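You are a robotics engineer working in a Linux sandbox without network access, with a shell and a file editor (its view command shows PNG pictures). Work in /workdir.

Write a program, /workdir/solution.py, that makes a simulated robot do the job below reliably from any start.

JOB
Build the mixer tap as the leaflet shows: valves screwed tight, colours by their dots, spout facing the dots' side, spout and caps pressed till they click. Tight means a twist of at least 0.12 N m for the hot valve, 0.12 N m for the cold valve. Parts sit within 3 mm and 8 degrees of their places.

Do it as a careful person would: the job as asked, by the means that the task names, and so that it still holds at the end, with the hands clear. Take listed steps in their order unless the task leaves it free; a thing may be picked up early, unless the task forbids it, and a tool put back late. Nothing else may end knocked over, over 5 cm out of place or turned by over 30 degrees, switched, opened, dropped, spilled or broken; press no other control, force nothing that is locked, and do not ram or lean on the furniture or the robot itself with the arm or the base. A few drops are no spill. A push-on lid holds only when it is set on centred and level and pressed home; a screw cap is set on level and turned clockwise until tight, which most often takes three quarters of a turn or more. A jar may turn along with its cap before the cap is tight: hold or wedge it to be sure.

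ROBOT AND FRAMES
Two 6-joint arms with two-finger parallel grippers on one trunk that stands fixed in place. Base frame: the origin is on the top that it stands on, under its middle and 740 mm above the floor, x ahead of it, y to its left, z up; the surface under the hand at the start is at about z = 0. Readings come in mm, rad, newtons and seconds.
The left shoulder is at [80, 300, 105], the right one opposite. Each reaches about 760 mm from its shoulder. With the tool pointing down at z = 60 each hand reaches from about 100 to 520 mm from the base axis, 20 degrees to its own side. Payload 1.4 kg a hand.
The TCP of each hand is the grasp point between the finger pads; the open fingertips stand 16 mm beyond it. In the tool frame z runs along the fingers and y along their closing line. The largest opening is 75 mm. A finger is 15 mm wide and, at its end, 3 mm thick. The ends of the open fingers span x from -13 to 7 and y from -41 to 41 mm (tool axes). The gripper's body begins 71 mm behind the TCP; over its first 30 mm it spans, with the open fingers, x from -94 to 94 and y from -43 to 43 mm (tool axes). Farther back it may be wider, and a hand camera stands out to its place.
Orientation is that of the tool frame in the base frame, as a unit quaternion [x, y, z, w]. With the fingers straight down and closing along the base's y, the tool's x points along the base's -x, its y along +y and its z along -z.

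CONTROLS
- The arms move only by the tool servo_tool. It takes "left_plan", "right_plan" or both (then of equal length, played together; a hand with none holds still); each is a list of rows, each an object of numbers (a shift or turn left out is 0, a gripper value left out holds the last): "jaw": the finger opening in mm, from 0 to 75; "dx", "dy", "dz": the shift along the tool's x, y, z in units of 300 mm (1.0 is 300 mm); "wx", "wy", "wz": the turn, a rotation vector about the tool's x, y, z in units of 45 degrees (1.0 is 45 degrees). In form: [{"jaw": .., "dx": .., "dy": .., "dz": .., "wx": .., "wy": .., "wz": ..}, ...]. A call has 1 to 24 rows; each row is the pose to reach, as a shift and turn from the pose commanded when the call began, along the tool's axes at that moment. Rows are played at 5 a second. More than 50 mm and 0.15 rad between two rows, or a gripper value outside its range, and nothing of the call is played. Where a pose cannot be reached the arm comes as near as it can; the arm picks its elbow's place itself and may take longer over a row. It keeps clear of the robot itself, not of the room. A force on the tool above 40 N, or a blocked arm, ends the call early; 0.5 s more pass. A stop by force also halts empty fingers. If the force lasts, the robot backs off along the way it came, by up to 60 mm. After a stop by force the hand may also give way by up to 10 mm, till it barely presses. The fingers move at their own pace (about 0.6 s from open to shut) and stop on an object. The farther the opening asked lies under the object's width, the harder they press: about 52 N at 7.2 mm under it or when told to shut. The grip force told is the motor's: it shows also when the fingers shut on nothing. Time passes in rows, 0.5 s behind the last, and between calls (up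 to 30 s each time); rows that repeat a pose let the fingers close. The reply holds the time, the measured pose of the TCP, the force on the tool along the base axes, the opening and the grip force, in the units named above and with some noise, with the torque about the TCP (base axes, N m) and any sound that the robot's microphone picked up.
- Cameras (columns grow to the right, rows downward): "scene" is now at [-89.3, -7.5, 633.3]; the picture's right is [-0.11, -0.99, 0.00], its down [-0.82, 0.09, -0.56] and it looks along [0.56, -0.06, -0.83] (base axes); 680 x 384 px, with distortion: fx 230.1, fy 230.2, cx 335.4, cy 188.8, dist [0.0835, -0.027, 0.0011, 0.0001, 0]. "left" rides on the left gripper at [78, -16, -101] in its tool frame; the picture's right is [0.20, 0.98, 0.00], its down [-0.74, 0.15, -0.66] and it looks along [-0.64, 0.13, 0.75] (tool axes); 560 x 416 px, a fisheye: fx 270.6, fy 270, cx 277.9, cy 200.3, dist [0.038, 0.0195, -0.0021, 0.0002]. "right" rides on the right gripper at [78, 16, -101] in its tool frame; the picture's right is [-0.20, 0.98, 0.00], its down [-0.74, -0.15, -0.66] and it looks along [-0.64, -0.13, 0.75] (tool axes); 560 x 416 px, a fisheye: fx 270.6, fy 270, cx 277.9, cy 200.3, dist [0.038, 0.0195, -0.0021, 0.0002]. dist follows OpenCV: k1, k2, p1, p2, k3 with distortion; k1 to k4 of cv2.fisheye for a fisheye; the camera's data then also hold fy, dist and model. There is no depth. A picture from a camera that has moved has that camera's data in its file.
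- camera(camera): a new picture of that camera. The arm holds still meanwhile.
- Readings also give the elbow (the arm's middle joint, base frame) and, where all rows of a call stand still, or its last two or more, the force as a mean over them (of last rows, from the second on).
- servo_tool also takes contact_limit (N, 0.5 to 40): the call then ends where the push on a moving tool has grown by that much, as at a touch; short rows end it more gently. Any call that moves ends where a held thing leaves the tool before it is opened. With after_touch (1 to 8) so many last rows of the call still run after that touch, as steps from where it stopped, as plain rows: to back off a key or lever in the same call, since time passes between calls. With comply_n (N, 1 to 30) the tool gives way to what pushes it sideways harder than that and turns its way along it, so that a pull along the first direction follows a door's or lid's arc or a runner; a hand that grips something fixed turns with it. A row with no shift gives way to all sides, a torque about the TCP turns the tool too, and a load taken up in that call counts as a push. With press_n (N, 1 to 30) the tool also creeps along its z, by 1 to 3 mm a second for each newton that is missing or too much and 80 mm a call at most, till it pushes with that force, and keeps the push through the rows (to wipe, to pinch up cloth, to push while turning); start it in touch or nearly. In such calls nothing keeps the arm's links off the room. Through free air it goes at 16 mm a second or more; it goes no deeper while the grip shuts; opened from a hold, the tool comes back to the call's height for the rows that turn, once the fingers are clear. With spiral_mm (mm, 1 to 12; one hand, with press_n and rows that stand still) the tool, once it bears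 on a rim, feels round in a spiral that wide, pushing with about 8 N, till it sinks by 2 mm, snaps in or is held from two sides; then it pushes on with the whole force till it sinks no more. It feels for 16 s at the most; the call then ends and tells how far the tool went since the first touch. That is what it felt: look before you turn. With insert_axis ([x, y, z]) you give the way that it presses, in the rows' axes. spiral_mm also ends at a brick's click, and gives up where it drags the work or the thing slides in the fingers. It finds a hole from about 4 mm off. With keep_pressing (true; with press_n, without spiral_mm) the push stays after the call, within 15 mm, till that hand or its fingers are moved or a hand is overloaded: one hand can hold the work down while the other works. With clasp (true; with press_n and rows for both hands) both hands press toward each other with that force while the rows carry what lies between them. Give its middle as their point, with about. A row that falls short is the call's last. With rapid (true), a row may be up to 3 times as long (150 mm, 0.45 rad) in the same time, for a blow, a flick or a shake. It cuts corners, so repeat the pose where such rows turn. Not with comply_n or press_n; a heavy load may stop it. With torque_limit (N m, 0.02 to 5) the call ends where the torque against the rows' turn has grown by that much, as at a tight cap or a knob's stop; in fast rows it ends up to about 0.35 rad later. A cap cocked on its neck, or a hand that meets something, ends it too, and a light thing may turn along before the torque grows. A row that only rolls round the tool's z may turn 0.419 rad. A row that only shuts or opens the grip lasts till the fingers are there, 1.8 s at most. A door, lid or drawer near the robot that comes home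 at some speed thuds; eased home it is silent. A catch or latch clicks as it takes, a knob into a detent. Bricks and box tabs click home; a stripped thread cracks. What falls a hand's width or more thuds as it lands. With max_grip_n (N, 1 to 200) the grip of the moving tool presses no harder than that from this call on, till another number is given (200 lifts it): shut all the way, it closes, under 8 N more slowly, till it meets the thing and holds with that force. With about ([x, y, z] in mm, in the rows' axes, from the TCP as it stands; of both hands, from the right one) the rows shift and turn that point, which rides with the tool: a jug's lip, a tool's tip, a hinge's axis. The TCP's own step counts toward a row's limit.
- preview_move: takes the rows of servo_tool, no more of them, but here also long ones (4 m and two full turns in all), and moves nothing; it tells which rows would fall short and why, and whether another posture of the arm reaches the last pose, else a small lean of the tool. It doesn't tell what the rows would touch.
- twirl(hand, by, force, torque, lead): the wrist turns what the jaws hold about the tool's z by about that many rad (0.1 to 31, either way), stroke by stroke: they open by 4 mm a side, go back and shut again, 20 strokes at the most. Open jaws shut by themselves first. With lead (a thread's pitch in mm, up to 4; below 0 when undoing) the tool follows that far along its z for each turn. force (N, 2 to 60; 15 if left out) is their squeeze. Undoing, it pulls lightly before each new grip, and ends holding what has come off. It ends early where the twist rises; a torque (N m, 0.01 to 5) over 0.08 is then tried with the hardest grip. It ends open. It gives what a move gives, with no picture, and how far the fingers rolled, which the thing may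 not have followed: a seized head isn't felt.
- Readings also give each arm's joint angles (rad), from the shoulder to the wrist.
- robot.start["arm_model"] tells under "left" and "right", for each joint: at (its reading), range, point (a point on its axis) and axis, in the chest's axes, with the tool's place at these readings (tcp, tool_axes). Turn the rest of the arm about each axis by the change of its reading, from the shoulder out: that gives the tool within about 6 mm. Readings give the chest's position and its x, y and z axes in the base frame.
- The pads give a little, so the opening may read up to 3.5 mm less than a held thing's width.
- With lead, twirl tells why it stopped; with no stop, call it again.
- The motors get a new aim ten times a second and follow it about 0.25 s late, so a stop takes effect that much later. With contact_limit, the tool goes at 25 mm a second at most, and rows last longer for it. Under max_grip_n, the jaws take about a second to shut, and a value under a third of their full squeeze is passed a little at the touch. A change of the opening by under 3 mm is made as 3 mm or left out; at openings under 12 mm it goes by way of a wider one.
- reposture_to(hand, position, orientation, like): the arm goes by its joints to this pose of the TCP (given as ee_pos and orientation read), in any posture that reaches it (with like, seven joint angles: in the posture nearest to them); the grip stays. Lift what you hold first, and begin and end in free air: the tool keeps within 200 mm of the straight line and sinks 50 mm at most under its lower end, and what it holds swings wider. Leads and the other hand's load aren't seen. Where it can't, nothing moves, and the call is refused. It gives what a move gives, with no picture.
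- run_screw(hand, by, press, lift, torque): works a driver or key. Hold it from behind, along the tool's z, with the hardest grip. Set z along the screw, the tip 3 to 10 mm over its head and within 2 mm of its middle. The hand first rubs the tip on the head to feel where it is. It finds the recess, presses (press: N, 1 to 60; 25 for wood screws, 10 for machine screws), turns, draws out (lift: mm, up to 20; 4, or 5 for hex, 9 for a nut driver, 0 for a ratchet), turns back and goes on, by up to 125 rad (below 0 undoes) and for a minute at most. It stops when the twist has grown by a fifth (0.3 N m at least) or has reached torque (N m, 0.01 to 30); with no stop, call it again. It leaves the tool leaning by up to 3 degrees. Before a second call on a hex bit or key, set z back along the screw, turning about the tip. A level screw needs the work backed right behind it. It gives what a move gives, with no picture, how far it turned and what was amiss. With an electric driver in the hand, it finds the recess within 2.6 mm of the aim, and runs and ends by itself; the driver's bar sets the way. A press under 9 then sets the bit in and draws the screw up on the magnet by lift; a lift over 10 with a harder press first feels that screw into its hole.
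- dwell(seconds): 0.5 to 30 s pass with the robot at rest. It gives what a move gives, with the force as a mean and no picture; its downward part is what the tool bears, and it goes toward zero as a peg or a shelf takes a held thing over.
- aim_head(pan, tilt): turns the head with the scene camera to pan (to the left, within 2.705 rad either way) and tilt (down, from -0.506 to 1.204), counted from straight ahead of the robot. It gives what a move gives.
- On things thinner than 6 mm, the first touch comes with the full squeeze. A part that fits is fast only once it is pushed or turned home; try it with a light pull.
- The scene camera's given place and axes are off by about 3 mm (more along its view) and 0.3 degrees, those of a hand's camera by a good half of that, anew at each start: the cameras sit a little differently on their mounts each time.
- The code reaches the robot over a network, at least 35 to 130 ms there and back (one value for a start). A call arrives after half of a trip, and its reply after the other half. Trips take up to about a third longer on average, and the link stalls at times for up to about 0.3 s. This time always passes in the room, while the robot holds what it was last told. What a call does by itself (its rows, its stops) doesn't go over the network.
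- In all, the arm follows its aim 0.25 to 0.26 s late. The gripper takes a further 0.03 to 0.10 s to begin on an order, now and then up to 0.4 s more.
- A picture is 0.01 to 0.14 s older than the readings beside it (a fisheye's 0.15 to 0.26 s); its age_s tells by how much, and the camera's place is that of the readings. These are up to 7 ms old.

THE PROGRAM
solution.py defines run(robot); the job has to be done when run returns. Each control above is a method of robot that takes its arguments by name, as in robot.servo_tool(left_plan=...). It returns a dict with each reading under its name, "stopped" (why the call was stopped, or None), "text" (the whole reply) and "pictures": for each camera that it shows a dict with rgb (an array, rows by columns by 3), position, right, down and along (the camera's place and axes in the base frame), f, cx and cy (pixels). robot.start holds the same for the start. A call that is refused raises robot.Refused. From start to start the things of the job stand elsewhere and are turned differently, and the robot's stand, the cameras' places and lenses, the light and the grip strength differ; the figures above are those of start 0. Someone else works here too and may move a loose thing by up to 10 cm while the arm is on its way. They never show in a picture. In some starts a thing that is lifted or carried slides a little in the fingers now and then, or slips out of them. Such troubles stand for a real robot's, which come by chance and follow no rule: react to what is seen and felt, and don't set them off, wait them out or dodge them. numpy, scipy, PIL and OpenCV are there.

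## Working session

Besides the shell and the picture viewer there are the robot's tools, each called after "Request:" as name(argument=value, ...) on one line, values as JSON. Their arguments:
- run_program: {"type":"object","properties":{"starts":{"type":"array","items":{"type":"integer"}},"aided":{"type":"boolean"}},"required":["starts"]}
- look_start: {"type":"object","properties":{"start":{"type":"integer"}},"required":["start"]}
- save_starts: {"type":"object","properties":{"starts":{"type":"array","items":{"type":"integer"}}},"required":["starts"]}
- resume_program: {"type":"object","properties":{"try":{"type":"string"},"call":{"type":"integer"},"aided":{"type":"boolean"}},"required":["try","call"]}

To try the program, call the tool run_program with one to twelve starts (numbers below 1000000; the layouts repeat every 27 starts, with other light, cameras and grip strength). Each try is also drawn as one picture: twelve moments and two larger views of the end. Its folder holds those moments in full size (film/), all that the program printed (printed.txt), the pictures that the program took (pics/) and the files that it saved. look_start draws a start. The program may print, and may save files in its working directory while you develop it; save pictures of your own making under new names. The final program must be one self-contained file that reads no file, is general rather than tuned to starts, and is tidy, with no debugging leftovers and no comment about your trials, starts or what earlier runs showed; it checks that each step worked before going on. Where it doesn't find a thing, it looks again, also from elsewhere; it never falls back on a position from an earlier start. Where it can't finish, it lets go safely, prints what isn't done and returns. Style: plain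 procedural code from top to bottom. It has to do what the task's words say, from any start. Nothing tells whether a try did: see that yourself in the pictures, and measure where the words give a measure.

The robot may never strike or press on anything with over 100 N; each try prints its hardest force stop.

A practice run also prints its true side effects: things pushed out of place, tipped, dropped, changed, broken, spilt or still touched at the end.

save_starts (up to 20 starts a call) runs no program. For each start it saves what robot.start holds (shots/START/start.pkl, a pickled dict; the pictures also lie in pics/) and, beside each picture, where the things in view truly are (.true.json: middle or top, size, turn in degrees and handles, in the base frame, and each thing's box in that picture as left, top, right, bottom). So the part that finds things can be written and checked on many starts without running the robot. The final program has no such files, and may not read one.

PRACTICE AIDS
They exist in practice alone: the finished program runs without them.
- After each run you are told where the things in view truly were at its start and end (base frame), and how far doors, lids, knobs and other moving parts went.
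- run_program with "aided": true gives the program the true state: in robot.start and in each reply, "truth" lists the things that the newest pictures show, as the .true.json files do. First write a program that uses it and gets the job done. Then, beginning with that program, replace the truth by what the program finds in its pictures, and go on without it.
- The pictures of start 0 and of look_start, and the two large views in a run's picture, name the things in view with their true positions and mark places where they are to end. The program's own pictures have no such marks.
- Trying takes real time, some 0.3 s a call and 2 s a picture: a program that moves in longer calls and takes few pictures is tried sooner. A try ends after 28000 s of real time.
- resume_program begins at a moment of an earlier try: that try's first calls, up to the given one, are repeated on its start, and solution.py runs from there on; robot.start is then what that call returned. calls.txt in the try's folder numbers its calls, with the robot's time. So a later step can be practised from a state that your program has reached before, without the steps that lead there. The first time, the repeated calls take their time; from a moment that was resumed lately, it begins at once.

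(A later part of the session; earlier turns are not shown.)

```bash
cd /workdir && cat src/g_outline.py src/j_find.py
```

```text
# ------------------------------------------------------------------ outlines

# An outline is a table of rows: point, tangent, outward direction, and the kind of step the picture shows there.
PLAIN, WARM, RED, BLUE, DARK = range(5)
COLOUR = {"hot": RED, "cold": BLUE, None: PLAIN}
# Profiles of the round parts: pairs of height and radius, from the foot up.
PROFILES = {
    "thread": [(0, 0), (0, 8), (1, 8.75), (18.5, 8.75)],
    "nut": [(19, 8.75), (19, 12.5), (21, 12.5), (34, 11.8), (34, 6.5)],
    "collar": [(34.5, 6.5), (45.8, 6.5), (45.8, 3)],
    "stem": [(46.5, 3), (68.5, 3), (70, 2), (70, 0)],
    "cover": [(0, 0), (0, 18.3), (16, 18.3), (22, 15.5), (26, 9.5), (26, 6.8)],
    "hub": [(0, 0), (0, 11), (17, 11), (17, 4.2)],
    "spoke": [(13, 3.6), (23, 5), (27, 4.8), (28.5, 3.5), (28.5, 0)],
    "cap": [(0, 0), (0, 9.3), (9.8, 9.3), (12.3, 5), (12.3, 0)],
    "bulb": [(0, 0), (0, 10), (18, 10), (18, 15), (28, 15), (35, 9)],
    "outlet": [(76, 0), (76, 10.3), (90, 10.3), (90, 9)],
}


def outline(P, tangent, outward, kind):
    return np.column_stack([P, np.broadcast_to(tangent, P.shape), np.broadcast_to(outward, P.shape), np.full(len(P), kind)])


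def straight(a, b, outward, kind, gap):
    count = max(1, int(length(b - a) / gap + 0.5))
    return outline(a + (np.arange(count)[:, None] + 0.5) / count * (b - a), unit(b - a), outward, kind)


def ring(centre, radius, kind, gap=2.5):
    outward = circle(1, 0, max(10, int(2 * np.pi * radius / gap)))
    return outline(centre + radius * outward, np.cross(UP, outward), outward, kind)


def box_outline(eye, centre, half, kind):
    rows, axis = [], np.eye(3)
    for i, j, k in ((0, 1, 2), (1, 2, 0), (2, 0, 1)):
        for a, b in ((1, 1), (1, -1), (-1, 1), (-1, -1)):
            if (a * (eye - centre)[i] > half[i]) != (b * (eye - centre)[j] > half[j]):
                middle = centre + a * half[i] * axis[i] + b * half[j] * axis[j]
                rows.append(straight(middle - half[k] * axis[k], middle + half[k] * axis[k], a * axis[i] + b * axis[j], kind, 5))
    return np.vstack(rows)


def lathe(eye, profile, kind, pose=(np.zeros(3), np.eye(3)), gap=1.6):
    """The contour of a round body as seen from the eye."""
    eye = (eye - pose[0]) @ pose[1]
    profile, rows = np.array(profile, float), [np.zeros((0, 10))]
    normals = unit(np.diff(profile, axis=0) * [1, -1])
    for (z, r), (z2, r2), (out, up) in zip(profile, profile[1:], normals):
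        cosine = (r * out - up * (eye[2] - z)) / (out * np.hypot(*eye[:2]) + 1e-9)
        for angle in np.arctan2(eye[1], eye[0]) + np.arccos([cosine] if abs(cosine) < 1 else []) * np.array([[1], [-1]]):
            for way in rot(2, angle)[:, :, 0]:
                rows.append(straight(r * way + z * UP, r2 * way + z2 * UP, out * way + up * UP, kind, gap))
    for (z, r), below, above in zip(profile[1:], normals, normals[1:]):
        edge = ring(z * UP, r, kind, gap)
        faces = [normal[0] * edge[:, 6:9] + normal[1] * UP for normal in (below, above)]
        facing = [((eye - edge[:, :3]) * face).sum(1) > 0 for face in faces]
        edge[:, 6:9] = faces[0] + faces[1]
        rows.append(edge[(facing[0] != facing[1]) & (below[0] * above[1] > below[1] * above[0])])
    rows = np.vstack(rows)
    return np.c_[pose[0] + rows[:, :3] @ pose[1].T, rows[:, 3:6] @ pose[1].T, rows[:, 6:9] @ pose[1].T, rows[:, 9]]


def outline_of(kind, side, eye):
    """What a thing shows of its edges, in its own frame, to an eye given in that frame."""
    if kind == "board":
        rows = [box_outline(eye, 7.5 * UP, [134.5, 54.4, 7.5], WARM)]
        rows += [ring(np.array([x, -40.8, 15]), 9.85, colour) for x, colour in ((-75, RED), (75, BLUE))]
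        rows += [ring(screw, 3.85, PLAIN) for screw in patch([-122.2, 122.2], [-42, 42], 15.5)]
        rows += [ring(np.array([x, 0, SOCKET_TOP]), r, PLAIN, 3.5) for x in SOCKET_X.values() for r in (19.05, 9.7 if x else 10.5)]
    elif kind == "block":
        rows = [box_outline(eye, 13 * UP, [75, 30, 13], WARM)] + [ring(np.array([x, 0, 26]), 10.5, DARK) for x in BLOCK_HOLES]
    elif kind == "valve":
        rows = [lathe(eye, PROFILES[name], WARM) for name in ("thread", "nut", "stem")]
        rows += [lathe(eye, PROFILES["collar"], COLOUR[side])]
    elif kind == "handle":
        rows = [lathe(eye, PROFILES["spoke"], PLAIN, (8.5 * UP, rot(2, a) @ rot(1, np.pi / 2))) for a in YAWS[::6]]
        rows += [lathe(eye, PROFILES["hub"], PLAIN), ring(17 * UP, 4.2, DARK, 1.6)]
    elif kind == "spout":
        line = np.vstack([SPOUT_LINE[:1], SPOUT_ARC, SPOUT_LINE[-1:] + 15 * UP])
        rows = [lathe(eye, [(0, 9), (length(b - a), 9)], PLAIN, (a, turn_onto(UP, b - a)), 3) for a, b in zip(line, line[1:])]
        rows += [lathe(eye, PROFILES["bulb"], PLAIN), lathe(eye, PROFILES["outlet"], PLAIN, (SPOUT_ARC[-1] * FLAT, np.eye(3)))]
    elif kind == "cover":
        rows = [lathe(eye, PROFILES["cover"], PLAIN), ring(26 * UP, 6.8, DARK, 0.8)]
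    else:
        rows = [lathe(eye, PROFILES["cap"], COLOUR[side], gap=1.2)]
    return np.vstack(rows)


def edge_response(picture, uv, normal, kind, width=0.6):
    """The strength of the step across each outline point, where it is of the kind expected."""
    inner, outer = (sample(picture["image"], uv + sign * width * normal, cv2.INTER_CUBIC) for sign in (-1, 1))
    step = length(inner - outer)
    a, b = uv - (width + 1.4) * normal, uv + (width + 1.4) * normal
    warm, red = (sample(picture[name], a) - sample(picture[name], b) for name in ("warm", "red"))
    gate = np.select([kind == WARM, kind == RED, kind == BLUE, kind == DARK],
                     [warm / 0.08, red / 0.1, -warm / 0.1, (outer - inner).sum(-1) / (step + 1e-6)], 1.0)
    return step * np.clip(gate, 0, 1) * usable(picture, a) * usable(picture, b)


def visible_outline(picture, kind, side, pose, others):
    """Points, pixels, outward normals in the picture and kinds of those outline points that the camera can see."""
    rows = outline_of(kind, side, (picture["eye"] - pose[0]) @ pose[1])
    P = pose[0] + rows[:, :3] @ pose[1].T
    uv = project(picture, P)
    along, outward = (project(picture, P + 0.05 * rows[:, i:i + 3] @ pose[1].T) - uv for i in (3, 6))
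    normal = unit(along[:, ::-1] * [-1, 1])
    normal *= np.where((normal * outward).sum(1) < 0, -1, 1)[:, None]
    seen = usable(picture, uv + 2 * normal) & usable(picture, uv - 2 * normal) & (length(along) > 0.01)
    core = [(c, np.maximum(half - 0.5, 0), R, max(r - 1.6, 0)) for c, half, R, r in moved(SOLIDS[kind], pose)]
    seen[seen] = ~hidden(picture["eye"], P[seen], core + others)
    return P[seen], uv[seen], normal[seen], rows[seen, 9]


def nudged(pose, change):
    return pose[0] + change[:3], turn(change[3:]) @ pose[1]


def doubt(pose, pivot, shifts, turns, axes=np.eye(3)):
    """Covariance of a pose that may be shifted along, and turned about, axes through a pivot."""
    spread = np.block([[axes, -np.cross(np.eye(3), pose[0] - pivot) @ axes], [np.zeros((3, 3)), axes]])
    return spread @ np.diag(np.r_[np.broadcast_to(shifts, 3), np.radians(np.broadcast_to(turns, 3))] ** 2) @ spread.T


def fit_outline(picture, kind, side, pose, cov, others, change=np.zeros(6), reaches=(6, 4, 2.5, 1.5, 1.5)):
    """Moves a pose, as far as its covariance allows, till the thing's outline lies on the picture's edges."""
    prior = np.linalg.inv(cov)
    for reach in reaches:
        now = nudged(pose, change)
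        P, uv, normal, kinds = visible_outline(picture, kind, side, now, others)
        if len(P) < 8:
            return dict(pose=pose, info=0 * prior, support=0, share=0, strain=0, merit=-99)
        steps, i = np.arange(-reach - 0.5, reach + 0.6, 0.25), np.arange(len(P))
        response = edge_response(picture, uv[:, None] + steps[:, None] * normal[:, None], normal[:, None], kinds[:, None])
        middle = response[:, 1:-1]
        peaks = middle * ((middle >= response[:, :-2]) & (middle > response[:, 2:]))
        j = (np.sqrt(peaks) * np.exp(-0.5 * (steps[1:-1] / reach) ** 2)).argmax(1)
        a, b, c = response[i, j], response[i, j + 1], response[i, j + 2]
        offset = steps[j + 1] + 0.125 * np.clip((a - c) / np.minimum(a - 2 * b + c, -1e-9), -1, 1)
        weight = ramp(peaks[i, j], 0.04, 0.19)
        slope = np.stack([((project(picture, P + 0.05 * e) - uv) * normal).sum(1) / 0.05 for e in np.eye(3)], 1)
        J = np.c_[slope, np.cross(P - now[0], slope)]
        step, scale = np.zeros(6), max(0.5, reach / 3.5)
        for _ in range(6):
            w = 0.25 * weight / (1 + ((offset - J @ step) / scale) ** 2) ** 1.5 / scale ** 2
            info = J.T @ (J * w[:, None])
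            step = np.linalg.solve(info + prior, J.T @ (w * offset) - prior @ change)
        change = np.r_[change[:3] + step[:3], turn_vector(turn(step[3:]) @ turn(change[3:]))]
    support, strain = (weight * np.exp(-0.5 * ((offset - J @ step) / 0.7) ** 2)).sum(), change @ prior @ change
    return dict(pose=nudged(pose, change), info=info, support=support, share=support / len(P), strain=strain,
                merit=support - 0.35 * len(P) - strain / 2)


def seek_outline(picture, kind, side, pose, cov, others, reach, count=3):
    """Fits an outline from the few shifts in the picture, up to reach pixels, at which it lies best on edges."""
    P, uv, normal, kinds = visible_outline(picture, kind, side, pose, others)
    if len(P) < 8:
        return fit_outline(picture, kind, side, pose, cov, others)
    P, uv, normal, kinds = (values[::len(P) // 130 + 1] for values in (P, uv, normal, kinds))
    shifts = np.stack(np.meshgrid(*[np.arange(-reach, reach + 0.1, 2.0)] * 2), -1)
    response = np.minimum(edge_response(picture, uv + shifts[:, :, None], normal, kinds, 1.5), 0.5)
    score = (response @ np.where(kinds == PLAIN, 0.4, 1)).astype(np.float32)
    peaks = score >= cv2.dilate(score, np.ones((5, 5)))
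    slope = np.stack([(project(picture, P + 0.05 * e) - uv) / 0.05 for e in np.eye(3)], -1)
    J = np.concatenate([slope, np.cross((P - pose[0])[:, None], slope)], -1).mean(0)
    gain = cov @ J.T @ np.linalg.inv(J @ cov @ J.T + np.eye(2))
    fits = [fit_outline(picture, kind, side, pose, cov, others, gain @ shift)
            for shift in shifts[peaks][np.argsort(-score[peaks])[:count]]]
    return max(fits, key=lambda fit: fit["merit"])


# ------------------------------------------------------------------ finding the loose parts

MIDDLE_Z = {"valve": 35.0, "cover": 13.0, "handle": 8.5, "cap": 6.0, "spout": 60.0}
LEAST_SHARE = {"valve": 0.36, "cover": 0.38, "handle": 0.45, "cap": 0.6, "spout": 0.3}
CLOSE = 310.0
VALVE_SECTION = np.array([(1, 8.75), (10, 8.75), (20, 12.5), (34, 10.7), (46, 6.5), (52, 3), (58, 3), (64, 3), (69, 3)])


def middle(kind, pose):
    return pose[0] + MIDDLE_Z[kind] * pose[1][:, 2]


def loose_parts(kind=None, side=None):
    return [part for part in WORLD["parts"] if part["pose"] and not part["seated"]
            and kind in (None, part["kind"]) and (side is None or part["side"] in (None, side))]


def low_parts():
    return [part for part in loose_parts() if part["kind"] != "spout"]


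def forget(part):
    WORLD["parts"] = [other for other in WORLD["parts"] if other is not part]


def lying_valve(place):
    """A valve at rest with its middle over a place: on the table, or leaning on a fixture under one end."""
    along, radius = VALVE_SECTION.T
    P = place[0] + (along - 35)[:, None] * place[1][:, 0] + 3 * UP
    low = [shape for shape in table_solids(*WORLD["parts"]) if shape[0][2] < 14]
    z = radius + np.max([(solid_distance(shape, P) < 0) * 2 * shape[0][2] for shape in low], 0)
    lines = [np.polyfit(along[[i, j]], z[[i, j]], 1) for i in range(3) for j in range(3, len(z))]
    line = max(lines, key=lambda line: np.polyval(line, 26))
    axes = place[1] @ rot(1, np.arccos(np.clip(line[0], -0.7, 0.7)))
    return place[0] + np.polyval(line, 35) * UP - 35 * axes[:, 2], axes


def valve_side(picture, pose):
    """Hot or cold by the colour of a valve's collar; None if neither shows."""
    P = pose[0] + np.vstack([circle(4.8, z, 8) for z in (38, 42, 46)]) @ pose[1].T
    red, blue = (evidence([picture], P, colour).mean() for colour in ("red", "blue"))
    return None if max(red, blue) < -0.55 else "hot" if red > blue else "cold"


def in_view(picture, P, far):
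    """Which points the picture shows from no farther than this and not at a flat angle."""
    way = picture["eye"] - P
    seen = usable(picture, project(picture, P)) & (length(way) < far) & (unit(way)[:, 2] > 0.25)
    seen[seen] = ~hidden(picture["eye"], P[seen], table_solids(*low_parts()) + POST + arm_mount(picture["camera"])[:1])
    return seen


def well_shown(picture, kind, pose, far):
    P = load_balls(kind, pose)[:, :3]
    return usable(picture, project(picture, P)).mean() > 0.7 and in_view(picture, P, far).mean() > 0.4


def guesses(picture):
    """Kinds, sides and poses of what may be parts in a picture."""
    solids = table_solids(*low_parts(), *(WORLD["fixtures"][name] for name in WORLD["fixtures"] if "wall" in name))
    bare = cover_solids(picture, solids + held_solids() + PLATES + POST[:2], 1.0)
    centre = (picture["eye"] + 130 * picture["axes"][:, 2]) * FLAT
    found = []
    if "block" in WORLD["fixtures"]:
        found += [("valve", None, chain(WORLD["fixtures"]["block"], (np.array([x, 0, HOLE_FLOOR]), np.eye(3)))) for x in BLOCK_HOLES]
    for name in ("hot valve", "cold valve", "handle", "cover", "hot cap", "cold cap"):
        side, kind = name.split() if " " in name else (None, name)
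        for score, place in locate([bare], name, centre, 330, 2.5, count=3 if side else 5):
            if score > 0.25 and kind == "valve":
                place = locate([bare], name, place[0], 6, 1, yaw_of(place[1]) + np.radians(np.arange(-12, 13, 2)))[0][1]
                found += [(kind, side, lying_valve((place[0], rot(2, aside) @ place[1]))) for aside in (-0.1, 0, 0.1)]
            elif score > 0.25:
                found.append((kind, side, place))
    return [guess for guess in found if well_shown(picture, guess[0], guess[2], 450)]


def has_bore(picture, pose):
    """Whether a cover's top shows as a dark hole with a lighter rim all round."""
    hole, rim = (sample(picture["image"], project(picture, pose[0] + circle(r, z, 12) @ pose[1].T)).mean(1) for r, z in ((3.5, 26), (9.5, 25)))
    return np.percentile(rim, 10) > 0.25 + 1.5 * np.percentile(hole, 70)


def recognise(picture):
    """The loose parts whose outlines a picture from a hand shows."""
    others, fits, found = table_solids(*low_parts()) + held_solids(), [], []
    for kind, side, pose in guesses(picture):
        fit = seek_outline(picture, kind, side, pose, doubt(pose, middle(kind, pose), [4, 4, 1], [1, 1, 5]), others, 6, 2)
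        if kind == "valve":
            side = valve_side(picture, fit["pose"])
        if (fit["share"] > LEAST_SHARE[kind] and fit["support"] > 22 and (kind != "valve" or side)
                and (kind != "cover" or has_bore(picture, fit["pose"]))):
            fits.append((kind, side, fit))
    for kind, side, fit in sorted(fits, key=lambda row: -row[2]["merit"] - {"valve": 30, "cover": 20}.get(row[0], 0)):
        centre = middle(kind, fit["pose"])
        if all(solid_distance(shape, centre) > 6 for part in found for shape in moved(SOLIDS[part["kind"]], part["pose"])):
            found.append(dict(kind=kind, side=side, pose=fit["pose"], seated=False, range=length(centre - picture["eye"])))
    return found


def nearest_turn(kind, pose, like):
    """Of the poses in which a part looks the same, the one turned most like another."""
    axes = pose[1] @ rot(2, SYMMETRY[kind])
    return pose[0], axes[np.argmax((axes * like[1]).sum((1, 2)))]


def note_parts(picture):
    """Brings what is known of the loose parts up to date."""
    shown = []
    for new in recognise(picture):
        centre = middle(new["kind"], new["pose"])
        same = [part for part in loose_parts(new["kind"], new["side"]) if length(middle(part["kind"], part["pose"]) - centre) < 25]
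        if not same:
            WORLD["parts"].append(new)
        elif new["range"] < max(same[0]["range"], 230):
            same[0].update(new, pose=nearest_turn(new["kind"], new["pose"], same[0]["pose"]))
        shown.append(same[0] if same else new)
    for part in low_parts():
        P = middle(part["kind"], part["pose"]) + circle(5, 0, 6)
        if not any(part is other for other in shown) and in_view(picture, P, 400).all() and evidence([picture], P, "table").mean() > 0.6:
            forget(part)
    corners = (WORLD["unseen"][:, None] + circle(30, 8, 4)).reshape(-1, 3)
    WORLD["unseen"] = WORLD["unseen"][~in_view(picture, corners, 360).reshape(-1, 4).all(1)]


def note_fixtures(picture):
    """Looks for the valve block if it is still missing, and measures it and the spout on its stand from nearby."""
    fixtures = WORLD["fixtures"]
    if "block" not in fixtures:
        find_fixture(without([picture], "board", "stand", "leaflet"), "block", YAWS[:7:6], 0.6)
    things = [("block", fixtures["block"], fixtures["block"])] if "block" in fixtures else []
    for name, pose, thing in things + [("spout", part["pose"], part) for part in loose_parts("spout") if part["in_stand"]]:
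        P = pose[0] + circle(26, 28, 8) if name == "block" else load_balls(name, pose)[:, :3]
        distance, others = length(P.mean(0) - picture["eye"]), table_solids(thing) + held_solids()
        if distance < max(WORLD["ranges"][name], 240) and usable(picture, project(picture, P)).mean() > 0.5:
            fit = seek_outline(picture, name, None, pose, doubt(pose, pose[0], [6, 6, 1.5], [0.3, 0.3, 1.5]), others, 18, 4)
            if fit["share"] > (0.5 if name == "block" else 0.38) and fit["support"] > 30:
                WORLD["ranges"][name], pose = distance, (fit["pose"][0], rot(2, yaw_of(fit["pose"][1])))
                if name == "block":
                    fixtures["block"] = pose
                else:
                    thing["pose"], fixtures["stand"] = pose, shifted(pose, -HOLE_FLOOR * UP)


def take_note(picture):
    note_fixtures(picture)
    note_parts(picture)
    return picture


def look_at(target, near, far, *without):
    """A picture of a point from whichever free hand gets a view of it, or None."""
    for hand in sorted(SIDE, key=lambda hand: length(target - arm_foot(hand))):
        if ARM[hand]["calibrated"] and not ARM[hand]["held"] and park(OTHER[hand]):
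            q, score = view_options(hand, target, near, far, *without)
            if any(travel(hand, q[k], 75) for k in np.argsort(-score)[:2]):
                return take_note(photograph(hand))
    return None


def inspect(part):
    """Looks at a part from close by, and forgets it if it isn't there."""
    target = middle(part["kind"], part["pose"])
    for near, far in ((150, 240), (200, CLOSE - 10)):
        part["range"] = 999
        look_at(target, near, far, part)
        if part["range"] < CLOSE or not any(part is other for other in WORLD["parts"]):
            return
    forget(part)


def search_again(centre):
    """Counts the whole table as unseen, to be searched outward from a point."""
    cells = WORLD["cells"]
    free = np.min([solid_distance(shape, cells + 10 * UP) for shape in table_solids(*WORLD["parts"]) + POST], 0) > 0
    near = np.min([length(cells - arm_foot(hand)) for hand in SIDE], 0) < 800
    WORLD["unseen"] = cells[free & near][np.argsort(length(cells[free & near] - centre))]


def find_parts(kind, side, count):
    """Loose parts of a kind, each seen from close by. Searches the table till there are that many."""
    while True:
        sure = [part for part in loose_parts(kind, side) if part["range"] < CLOSE]
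        unsure = [part for part in loose_parts(kind, side) if part["range"] >= CLOSE]
        if len(sure) >= count or not (unsure or len(WORLD["unseen"])):
            return sure
        if unsure:
            inspect(min(unsure, key=lambda part: part["range"]))
        else:
            cell, WORLD["unseen"] = WORLD["unseen"][0], WORLD["unseen"][1:]
            if not look_at(cell, 240, 330):
                WORLD["unseen"] = WORLD["unseen"][length(WORLD["unseen"] - cell) > 75]


def survey_parts():
    """Calibrates both arms on the board, then finds every part. False if neither arm could be calibrated."""
    WORLD["parts"].append(dict(kind="spout", side=None, pose=shifted(WORLD["fixtures"]["stand"], HOLE_FLOOR * UP),
                               seated=False, in_stand=True, range=0))
    pictures = []
    for hand in SIDE:
        park(OTHER[hand])
        pictures += calibrate(hand)
    pictures = [picture for picture in pictures if ARM[picture["camera"]]["calibrated"]]
    search_again(WORLD["board"][0])
    for note in (place_camera, note_fixtures, note_parts):
        for picture in pictures:
            note(picture)
    if pictures:
        for kind, side in dict.fromkeys((kind, side if kind in ("valve", "cap") else None) for kind, side in STEPS):
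            find_parts(kind, side, 2 if kind in ("cover", "handle") else 1)
    WORLD["clutter"] = 26.0
    return bool(pictures)
```

```bash
cd /workdir && cat src/e_picture.py src/h_survey.py src/i_calibrate.py; ls; cat mk.sh mkr.sh; ls src dbg* 2>/dev/null
```

```text
# ------------------------------------------------------------------ pictures

MIDDLE = np.array([330.0, 0.0, 0.0])


def project(picture, P):
    """Pixels of points given in the base frame."""
    x, y, z = np.moveaxis((P - picture["eye"]) @ picture["axes"], -1, 0)
    k = picture["dist"]
    if picture["model"] == "fisheye":
        r = np.hypot(x, y) + 1e-9
        angle = np.arctan2(r, z)
        a2 = np.minimum(angle, 1.5) ** 2
        scale = angle * (1 + a2 * (k[0] + a2 * (k[1] + a2 * (k[2] + a2 * k[3])))) / r
        u, v = x * scale, y * scale
    else:
        x, y = x / np.maximum(z, 1), y / np.maximum(z, 1)
        r2 = np.minimum(x * x + y * y, 3.5)
        scale = 1 + r2 * (k[0] + r2 * (k[1] + r2 * k[4]))
        u = x * scale + 2 * k[2] * x * y + k[3] * (r2 + 2 * x * x)
        v = y * scale + k[2] * (r2 + 2 * y * y) + 2 * k[3] * x * y
    return np.stack([picture["cx"] + picture["f"] * u, picture["cy"] + picture["fy"] * v], -1)


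def sample(image, uv, how=cv2.INTER_LINEAR):
    """The image's values at these pixels; zero outside it."""
    flat = np.clip(uv, -50, 2000).reshape(-1, 2).astype(np.float32)
    values = cv2.remap(image, np.resize(flat, (len(flat) // 1024 + 1, 1024, 2)), None, how)
    return values.reshape((-1,) + image.shape[2:])[:len(flat)].reshape(uv.shape[:-1] + image.shape[2:])


def usable(picture, uv):
    return sample(picture["open"], uv, cv2.INTER_NEAREST) > 0


def hidden(eye, P, solids, start=2.5):
    """Which points have a solid between them and the eye."""
    span = length(eye - P)
    rays, hit = unit(eye - P), np.zeros(len(P), bool)
    for shape in solids:
        size = length(shape[1] + shape[3] * FLAT)
        t = ((shape[0] - P) * rays).sum(-1)
        k = np.nonzero(~hit & (length(P + t[:, None] * rays - shape[0]) < size) & (t > -size))[0]
        t = np.maximum(t[k] - size, start)
        for _ in range(14):
            if not len(k):
                break
            gap = solid_distance(shape, P[k] + t[:, None] * rays[k])
            hit[k[(gap < 0.05) & (t < span[k])]] = True
            going = (gap >= 0.05) & (gap < 3 * size)
            k, t = k[going], (t + 1.1 * gap + 0.3)[going]
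    return hit


def cover_up(picture, balls):
    """Takes the hull of these balls out of the picture's usable area."""
    spokes = unit(np.array([(x, y, z) for x in (-1, 0, 1) for y in (-1, 0, 1) for z in (-1, 0, 1)]))
    P = (balls[:, None, :3] + balls[:, None, 3:] * spokes).reshape(-1, 3)
    P = P[unit(P - picture["eye"]) @ picture["axes"][:, 2] > 0.2]
    if len(P) > 2:
        cv2.fillConvexPoly(picture["open"], cv2.convexHull(np.round(project(picture, P)).astype(np.int32)), 0)


def cover_tool(picture, hand, tool, margin, body):
    """Takes a hand's fingers, and so many balls of its body, out of the picture's usable area."""
    balls, count = tool_balls(hand, opening(hand)) + [0, 0, 0, margin], len(FINGER)
    balls[:, :3] = tool[0] + balls[:, :3] @ tool[1].T
    for group in (balls[:count], balls[count:2 * count], balls[2 * count:2 * count + body]):
        cover_up(picture, group)


def place_camera(picture):
    """Sets a hand camera's place from the newest calibration."""
    if picture["camera"] in SIDE:
        picture["eye"], picture["axes"] = true_camera(picture["camera"], picture["q"])


def ramp(values, low, high):
    return np.clip((values - low) / (high - low), 0, 1)


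def stuff_maps(picture, level, warm, red):
    """How much each pixel looks like each material, from 0 to 1. Brightness counts against the table nearby."""
    small, spread = level[::4, ::4], picture["f"] * 12 / max(picture["eye"][2], 150)
    grey = (np.abs(cv2.blur(warm, (5, 5))) < 0.03)[::4, ::4] & (picture["open"][::4, ::4] > 0)
    shade = np.ones_like(small)
    for low, high in ((0.5, 1.8), (0.7, 1.35), (0.8, 1.2)):
        weight = (grey & (small > low * shade) & (small < high * shade)).astype(np.float32)
        shade = (cv2.GaussianBlur(weight * small, (0, 0), spread) + 0.004 * shade) / (cv2.GaussianBlur(weight, (0, 0), spread) + 0.004)
    bright = level / cv2.resize(shade, level.shape[::-1])
    light, dark, plain = ramp(bright, 1.12, 1.35), ramp(bright, 0.5, 0.3), ramp(np.abs(warm), 0.13, 0.08)
    ruddy = ramp(red - 0.55 * warm, 0.02, 0.1) * ramp(red, 0.12, 0.25)
    return dict(table=ramp(np.abs(warm), 0.07, 0.035) * (1 - light) * (1 - dark), metal=np.maximum(light, 0.6 * dark) * plain,
                dark=dark, paper=ramp(bright, 1.2, 1.5) * plain, wood=ramp(warm, 0.06, 0.11) * ramp(warm, 0.3, 0.22), red=ruddy,
                brass=ramp(warm, 0.12, 0.24) * (1 - ruddy), blue=ramp(warm, -0.04, -0.13))


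def table_colour(picture, rgb):
    """The colour of the bare table: the largest cool and evenly tinted share of what lies in its plane."""
    P = np.stack(np.meshgrid(np.arange(-50, 800, 11.0), np.arange(-700, 700, 11.0), 0), -1).reshape(-1, 3)
    P = P[usable(picture, project(picture, P)) & (length(P - (WORLD["board"] or (MIDDLE,))[0]) < 450)]
    P = P[~hidden(picture["eye"], P, table_solids())]
    colours = sample(cv2.blur(rgb, (5, 5)), project(picture, P)) if len(P) > 30 else rgb[picture["open"] > 0]
    colours = colours[colours.sum(1) >= np.percentile(colours.sum(1), 15)] + 1
    tint = (colours[:, 0] - colours[:, 2]) / colours.sum(1)
    cool = np.percentile(tint, 25)
    for _ in range(3):
        bare = np.abs(tint - cool) <= max(0.018, np.abs(tint - cool).min())
        cool = np.median(tint[bare])
    return np.median(colours[bare], 0)


def develop(camera, data):
    """A picture with the robot masked out and the table's colour turned to (1, 1, 1)."""
    given = np.array(data["position"], float), turn(turn_vector(np.array([data["right"], data["down"], data["along"]]).T))
    picture = dict(data, camera=camera, eye=given[0], axes=given[1])
    rgb = data["rgb"].astype(np.float32)
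    picture["open"] = np.zeros(rgb.shape[:2], np.uint8)
    picture["open"][2:-2, 2:-2] = 1
    if camera in SIDE:
        rows, columns = np.indices(rgb.shape[:2])
        picture["open"][np.hypot(columns - data["cx"], rows - data["cy"]) > 292] = 0
        picture["q"] = joints(camera)
        cover_tool(picture, camera, chain(given, inverse(ARM[camera]["mount"])), 1.5, 21)
        place_camera(picture)
    for hand in set(SIDE) - {camera}:
        tool, arm = arm_balls(hand, joints(hand))
        links = np.c_[np.vstack([arm_foot(hand) + 30 * UP, arm]), np.r_[45, ARM_RADII]]
        for i in range(len(links) - 1):
            cover_up(picture, links[i:i + 2])
        cover_tool(picture, hand, tool, 2.5 if ARM[hand]["held"] else 10, 99)
    image = cv2.GaussianBlur(rgb / table_colour(picture, rgb), (0, 0), 0.7)
    total = image.sum(2) + 0.35
    warm, red = (image[..., 0] - image[..., 2]) / total, (image[..., 0] - image[..., 1]) / total
    picture.update(image=image, warm=warm, red=red)
    picture["stuff"] = stuff_maps(picture, image.mean(2), warm, red)
    return picture


def photograph(camera):
    return develop(camera, call("camera", camera=camera)["pictures"][camera])


def note_mounts(start):
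    for hand in SIDE:
        data = start["pictures"][hand]
        axes = turn(turn_vector(np.array([data["right"], data["down"], data["along"]]).T))
        ARM[hand]["mount"] = np.array([77.7, -16.1 * SIDE[hand], -101.0]), read_pose(hand)[1].T @ axes


# ------------------------------------------------------------------ survey of the table

PLATES = [solid(arm_foot(hand), [38, 103, 3]) for hand in SIDE]


def find_fixture(pictures, name, turns, least):
    """Looks for a fixture at these turns from the board, and notes it if it shows well enough."""
    yaws = turns + (yaw_of(WORLD["board"][1]) if WORLD["board"] else 0)
    rough = locate(pictures, name, MIDDLE, 600, 5, yaws)[0][1]
    score, pose = locate(pictures, name, rough[0], 14, 2, yaw_of(rough[1]) + np.radians(np.arange(-4, 5)))[0]
    if score > least:
        WORLD["fixtures"][name] = pose
    return score > least


def without(pictures, *names):
    solids = [s for name in names if name in WORLD["fixtures"] for s in moved(SOLIDS[name], WORLD["fixtures"][name])]
    return [cover_solids(picture, solids) for picture in pictures]


def find_station(pictures):
    """Finds the board, the leaflet, the table's edges and the spout's stand. Beyond the table may be walls."""
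    pictures = [cover_solids(picture, POST + PLATES) for picture in pictures]
    if not find_fixture(pictures, "board", np.radians(np.arange(0, 360, 4)), 0.35):
        return False
    board = WORLD["board"] = WORLD["board_guess"] = WORLD["fixtures"]["board"]
    pictures = without(pictures, "board")
    find_fixture(pictures, "leaflet", np.radians(np.arange(-24, 25, 3)), 0.25)
    WORLD["edges"] = [sign * np.array([table_edge(without(pictures, "leaflet"), sign * way) for way in np.eye(3)[:2]])
                      for sign in (-1, 1)]
    (left, front), (right, back) = WORLD["edges"]
    for name, x, y, turned in (("wall", 0, back, 0), ("wall 2", left - 45, 0, 1), ("wall 3", right + 45, 0, -1)):
        WORLD["fixtures"][name] = chain(board, (np.array([x, y, 0]), rot(2, turned * np.pi / 2)))
    cells = WORLD["cells"] = board[0] + patch(np.arange(left + 40, right - 30, 50), np.arange(front + 40, back - 30, 50), 0) @ board[1].T
    WORLD["spots"] = cells[(length(cells - board[0]) < 480) & on_table(cells, 85)]
    find_fixture(pictures, "stand", YAWS[::6], 0.3)
    find_fixture(without(pictures, "stand"), "block", YAWS[:7:6], 0.45)
    return "stand" in WORLD["fixtures"] and "leaflet" in WORLD["fixtures"]


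def survey_station():
    """Looks over the table with the head, and again from other angles if something stays unfound."""
    pictures = []
    for pans, tilt in (((-0.65, 0.0, 0.65), 1.0), ((-1.0, -0.3, 0.3, 1.0), 0.8), ((-0.5, 0.5), 1.2)):
        for pan in pans:
            call("aim_head", pan=pan, tilt=tilt)
            pictures.append(photograph("scene"))
        if find_station(pictures):
            break
    return "stand" in WORLD["fixtures"]


# ------------------------------------------------------------------ hand camera views and calibration

FIX_SPREAD = np.r_[np.radians([0.7, 0.7, 1.0, 3.5, 3.5, 3.5]), [4.0] * 3, [1.5, 1.5, 2.5], np.radians([0.2] * 3)]


def view_options(hand, target, near, far, *without, openness=3):
    """Joint readings from which the hand's camera sees a point past the fingers, each with a score."""
    count = 12000
    axes = turn(RANDOM.normal(0, 0.55, (count, 3)) * FLAT) @ tool_axes(RANDOM.uniform(-np.pi, np.pi, count), 0)
    sight = RANDOM.uniform([-0.52, -0.45, 1], [-0.22, 0.45, 1], (count, 3))
    distance = RANDOM.uniform(near, far, count)
    eye = target - distance[:, None] * (axes @ unit(sight)[..., None])[..., 0]
    q, room = joints_for(hand, (eye - axes @ ARM[hand]["mount"][0], axes))
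    score = 2 * unit(eye - target)[:, 2] - distance / 200 - np.abs(sight[:, 1]) - 5
    for barred in ARM[hand]["barred"]:
        room[length((q - barred) * LEVERS) < 45] = 0
    good = np.nonzero((room > 0.04) & (eye[:, 2] > 0.3 * distance))[0][:600]
    if len(good):
        margin, slack = (14, 0.02) if ARM[hand]["calibrated"] else (35, 0.08)
        good = good[(clearance(hand, q[good], 75, obstacles(hand), slack=slack) > [margin + WORLD["clutter"], margin]).all(1)]
    blocking = obstacles(hand, *without) + arm_mount(hand)[:1]
    spots = target + np.vstack([circle(10, 0, 6), np.zeros(3)])
    shown = np.mean([~hidden(eye[good], np.tile(spot, (len(good), 1)), blocking, 6) for spot in spots], 0)
    return q[good], score[good] + openness * shown


def solve_calibration():
    """Fits the board's place and both arms' errors to all the views of the board so far."""
    views, guess = WORLD["board_views"], WORLD["board_guess"]

    def unpack(x):
        fixes = {}
        for hand, values in zip(SIDE, (x[3:18], x[18:])):
            fixes[hand] = fix = values * FIX_SPREAD
            fix[6:9] -= forward(hand, HOME + fix[:6])[0][0] - forward(hand, HOME)[0][0]
        return (guess[0] + 5 * x[:3] * FLAT, rot(2, 0.02 * x[2]) @ guess[1]), fixes

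    groups = {hand: [np.array(values) for values in zip(*[view[1:] for view in views if view[0] == hand])] for hand in SIDE}

    def misfit(x):
        board, fixes = unpack(x)
        terms = [x]
        for hand, group in groups.items():
            if group:
                q, p, R, whiten = group
                seen = chain(true_camera(hand, q, fixes[hand]), (p, R))
                error = (whiten @ np.c_[seen[0] - board[0], turn_vector(seen[1] @ board[1].T)][..., None])[..., 0]
                size = (error ** 2).sum(1, keepdims=True) / 12 + 1e-9
                terms.append((error * np.sqrt(np.log1p(size) / size)).ravel())
        return np.concatenate(terms)

    WORLD["solution"] = least_squares(misfit, WORLD.get("solution", np.zeros(33)), max_nfev=25).x
    board, fixes = unpack(WORLD["solution"])
    WORLD["board"] = WORLD["fixtures"]["board"] = board
    for hand in SIDE:
        ARM[hand]["fix"] = fixes[hand]


def note_board(picture, fit):
    """Adds a fit of the board to the calibration."""
    hand = picture["camera"]
    noise = doubt(fit["pose"], true_pose(hand, picture["q"])[0], 0.6, 0.2)
    cov = noise + np.linalg.inv(fit["info"] + np.diag([1e-3] * 3 + [30] * 3))
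    seen = chain(inverse((picture["eye"], picture["axes"])), fit["pose"])
    WORLD["board_views"].append((hand, picture["q"], *seen, np.linalg.cholesky(np.linalg.inv(cov)).T))
    solve_calibration()
    place_camera(picture)


def measure_board(picture, rough, least=0.58):
    """The board as one picture shows it, or None. Before an arm is calibrated it may be far from where it is expected."""
    board, others = WORLD["board"], table_solids(WORLD["board"]) + held_solids()
    if rough:
        starts = [pose for _, pose in locate([picture], "board", board[0], 90, 3, yaw_of(board[1]) + np.radians(np.arange(-12, 13, 2)))]
        fits = [seek_outline(picture, "board", None, pose, doubt(pose, board[0], 12, 4), others, 10) for pose in starts]
        fits.append(seek_outline(picture, "board", None, board, doubt(board, picture["eye"], 10, 3.5), others, 40))
    else:
        fits = [seek_outline(picture, "board", None, board, doubt(board, picture["eye"], 3, 1), others, 8, 2)]
    fit = max(fits, key=lambda fit: fit["support"])
    return fit if fit["share"] > least and fit["support"] > (90 if rough else 40) else None


def calibrate(hand, wanted=8):
    """Looks at the board from postures that differ widely. Returns the pictures, with their cameras corrected."""
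    target = WORLD["board"][0] + 70 * UP
    pictures, visited, good = [], [], 0
    for _ in range(2 * wanted):
        q, score = view_options(hand, target, 200 if good else 280, 380)
        if len(q) < 5:
            q, score = view_options(hand, target, 250, 620)
        if not len(q):
            break
        if visited:
            score = score + 4 * length((q[:, None] - np.array(visited)) * [1, 0.7, 0.7, 1, 1.3, 0.6]).min(1)
        visited.append(q[score.argmax()])
        if not travel(hand, visited[-1], 75):
            continue
        pictures.append(photograph(hand))
        fit = measure_board(pictures[-1], good < 4)
        if fit:
            note_board(pictures[-1], fit)
            good += 1
        if good >= wanted:
            break
    ARM[hand]["calibrated"] = good >= 4
    return pictures


T22.pkl
c1.py
c2.py
cam.py
dbg.py
dbg_end.py
dev.py
dev2.py
dev3.py
e1.py
e10.py
e11.py
e2.py
e3.py
e4.py
e5.py
e6.py
e7.py
e8.py
e9.py
ed.py
ed1.py
ed2.py
fit12.pkl
fit22.pkl
fit25.pkl
fit8.pkl
fl.sh
fs.py
kin.py
last.py
lib0.py
look.py
mk.sh
mkr.sh
mont.py
off.py
p1.py
p2.py
p3.py
p4.py
p5.py
p6.py
p7.py
pics
plan0.py
q1.py
q10.py
q11.py
q12.py
q13.py
q14.py
q15.py
q16.py
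q17.py
q18.py
q2.py
q3.py
q4.py
q5.py
q6.py
q7.py
q8.py
q9.py
r.py
runs
shots
solution.py
src
src_032
src_037
start0
sub.py
summ.py
t1.py
t10.py
t11.py
t12.py
t13.py
t2.py
t3.py
t4.py
t5.py
t6.py
t7.py
t8.py
t9.py
top.py
v
vdev.py
vis.py
viz.py
#!/bin/sh
# mk.sh [final | file.py]
cd /workdir
if [ "$1" = final ]; then cat src/*.py > solution.py; else cat src/[a-y]_*.py dbg.py ${1:-src/z_run.py} dbg_end.py > solution.py; fi
python3 -m pyflakes solution.py 2>/dev/null | head; python3 -c "import solution"
#!/bin/sh
# mkr.sh run kind side
cd /workdir; S="'$3'"; [ "$3" = None ] && S=None
cat > r.py <<F
def run(robot):
    left_over = resume(robot,'$1',('$2',$S))
    while left_over and mount(*left_over[0]): left_over.pop(0)
    for part in WORLD['parts']:
        if part['seated'] and part['kind'] in SQUARE: square_up(part)
    for hand in SIDE:
        set_aside(hand); park(hand)
    print(left_over)
F
./mk.sh r.py; grep " mount $2 $3" runs/$1/log.txt
dbg.py
dbg_end.py

src:
a_kin.py
b_space.py
c_plan.py
d_move.py
e_picture.py
f_search.py
g_outline.py
h_survey.py
i_calibrate.py
j_find.py
k_handle.py
l_mount.py
z_run.py
```

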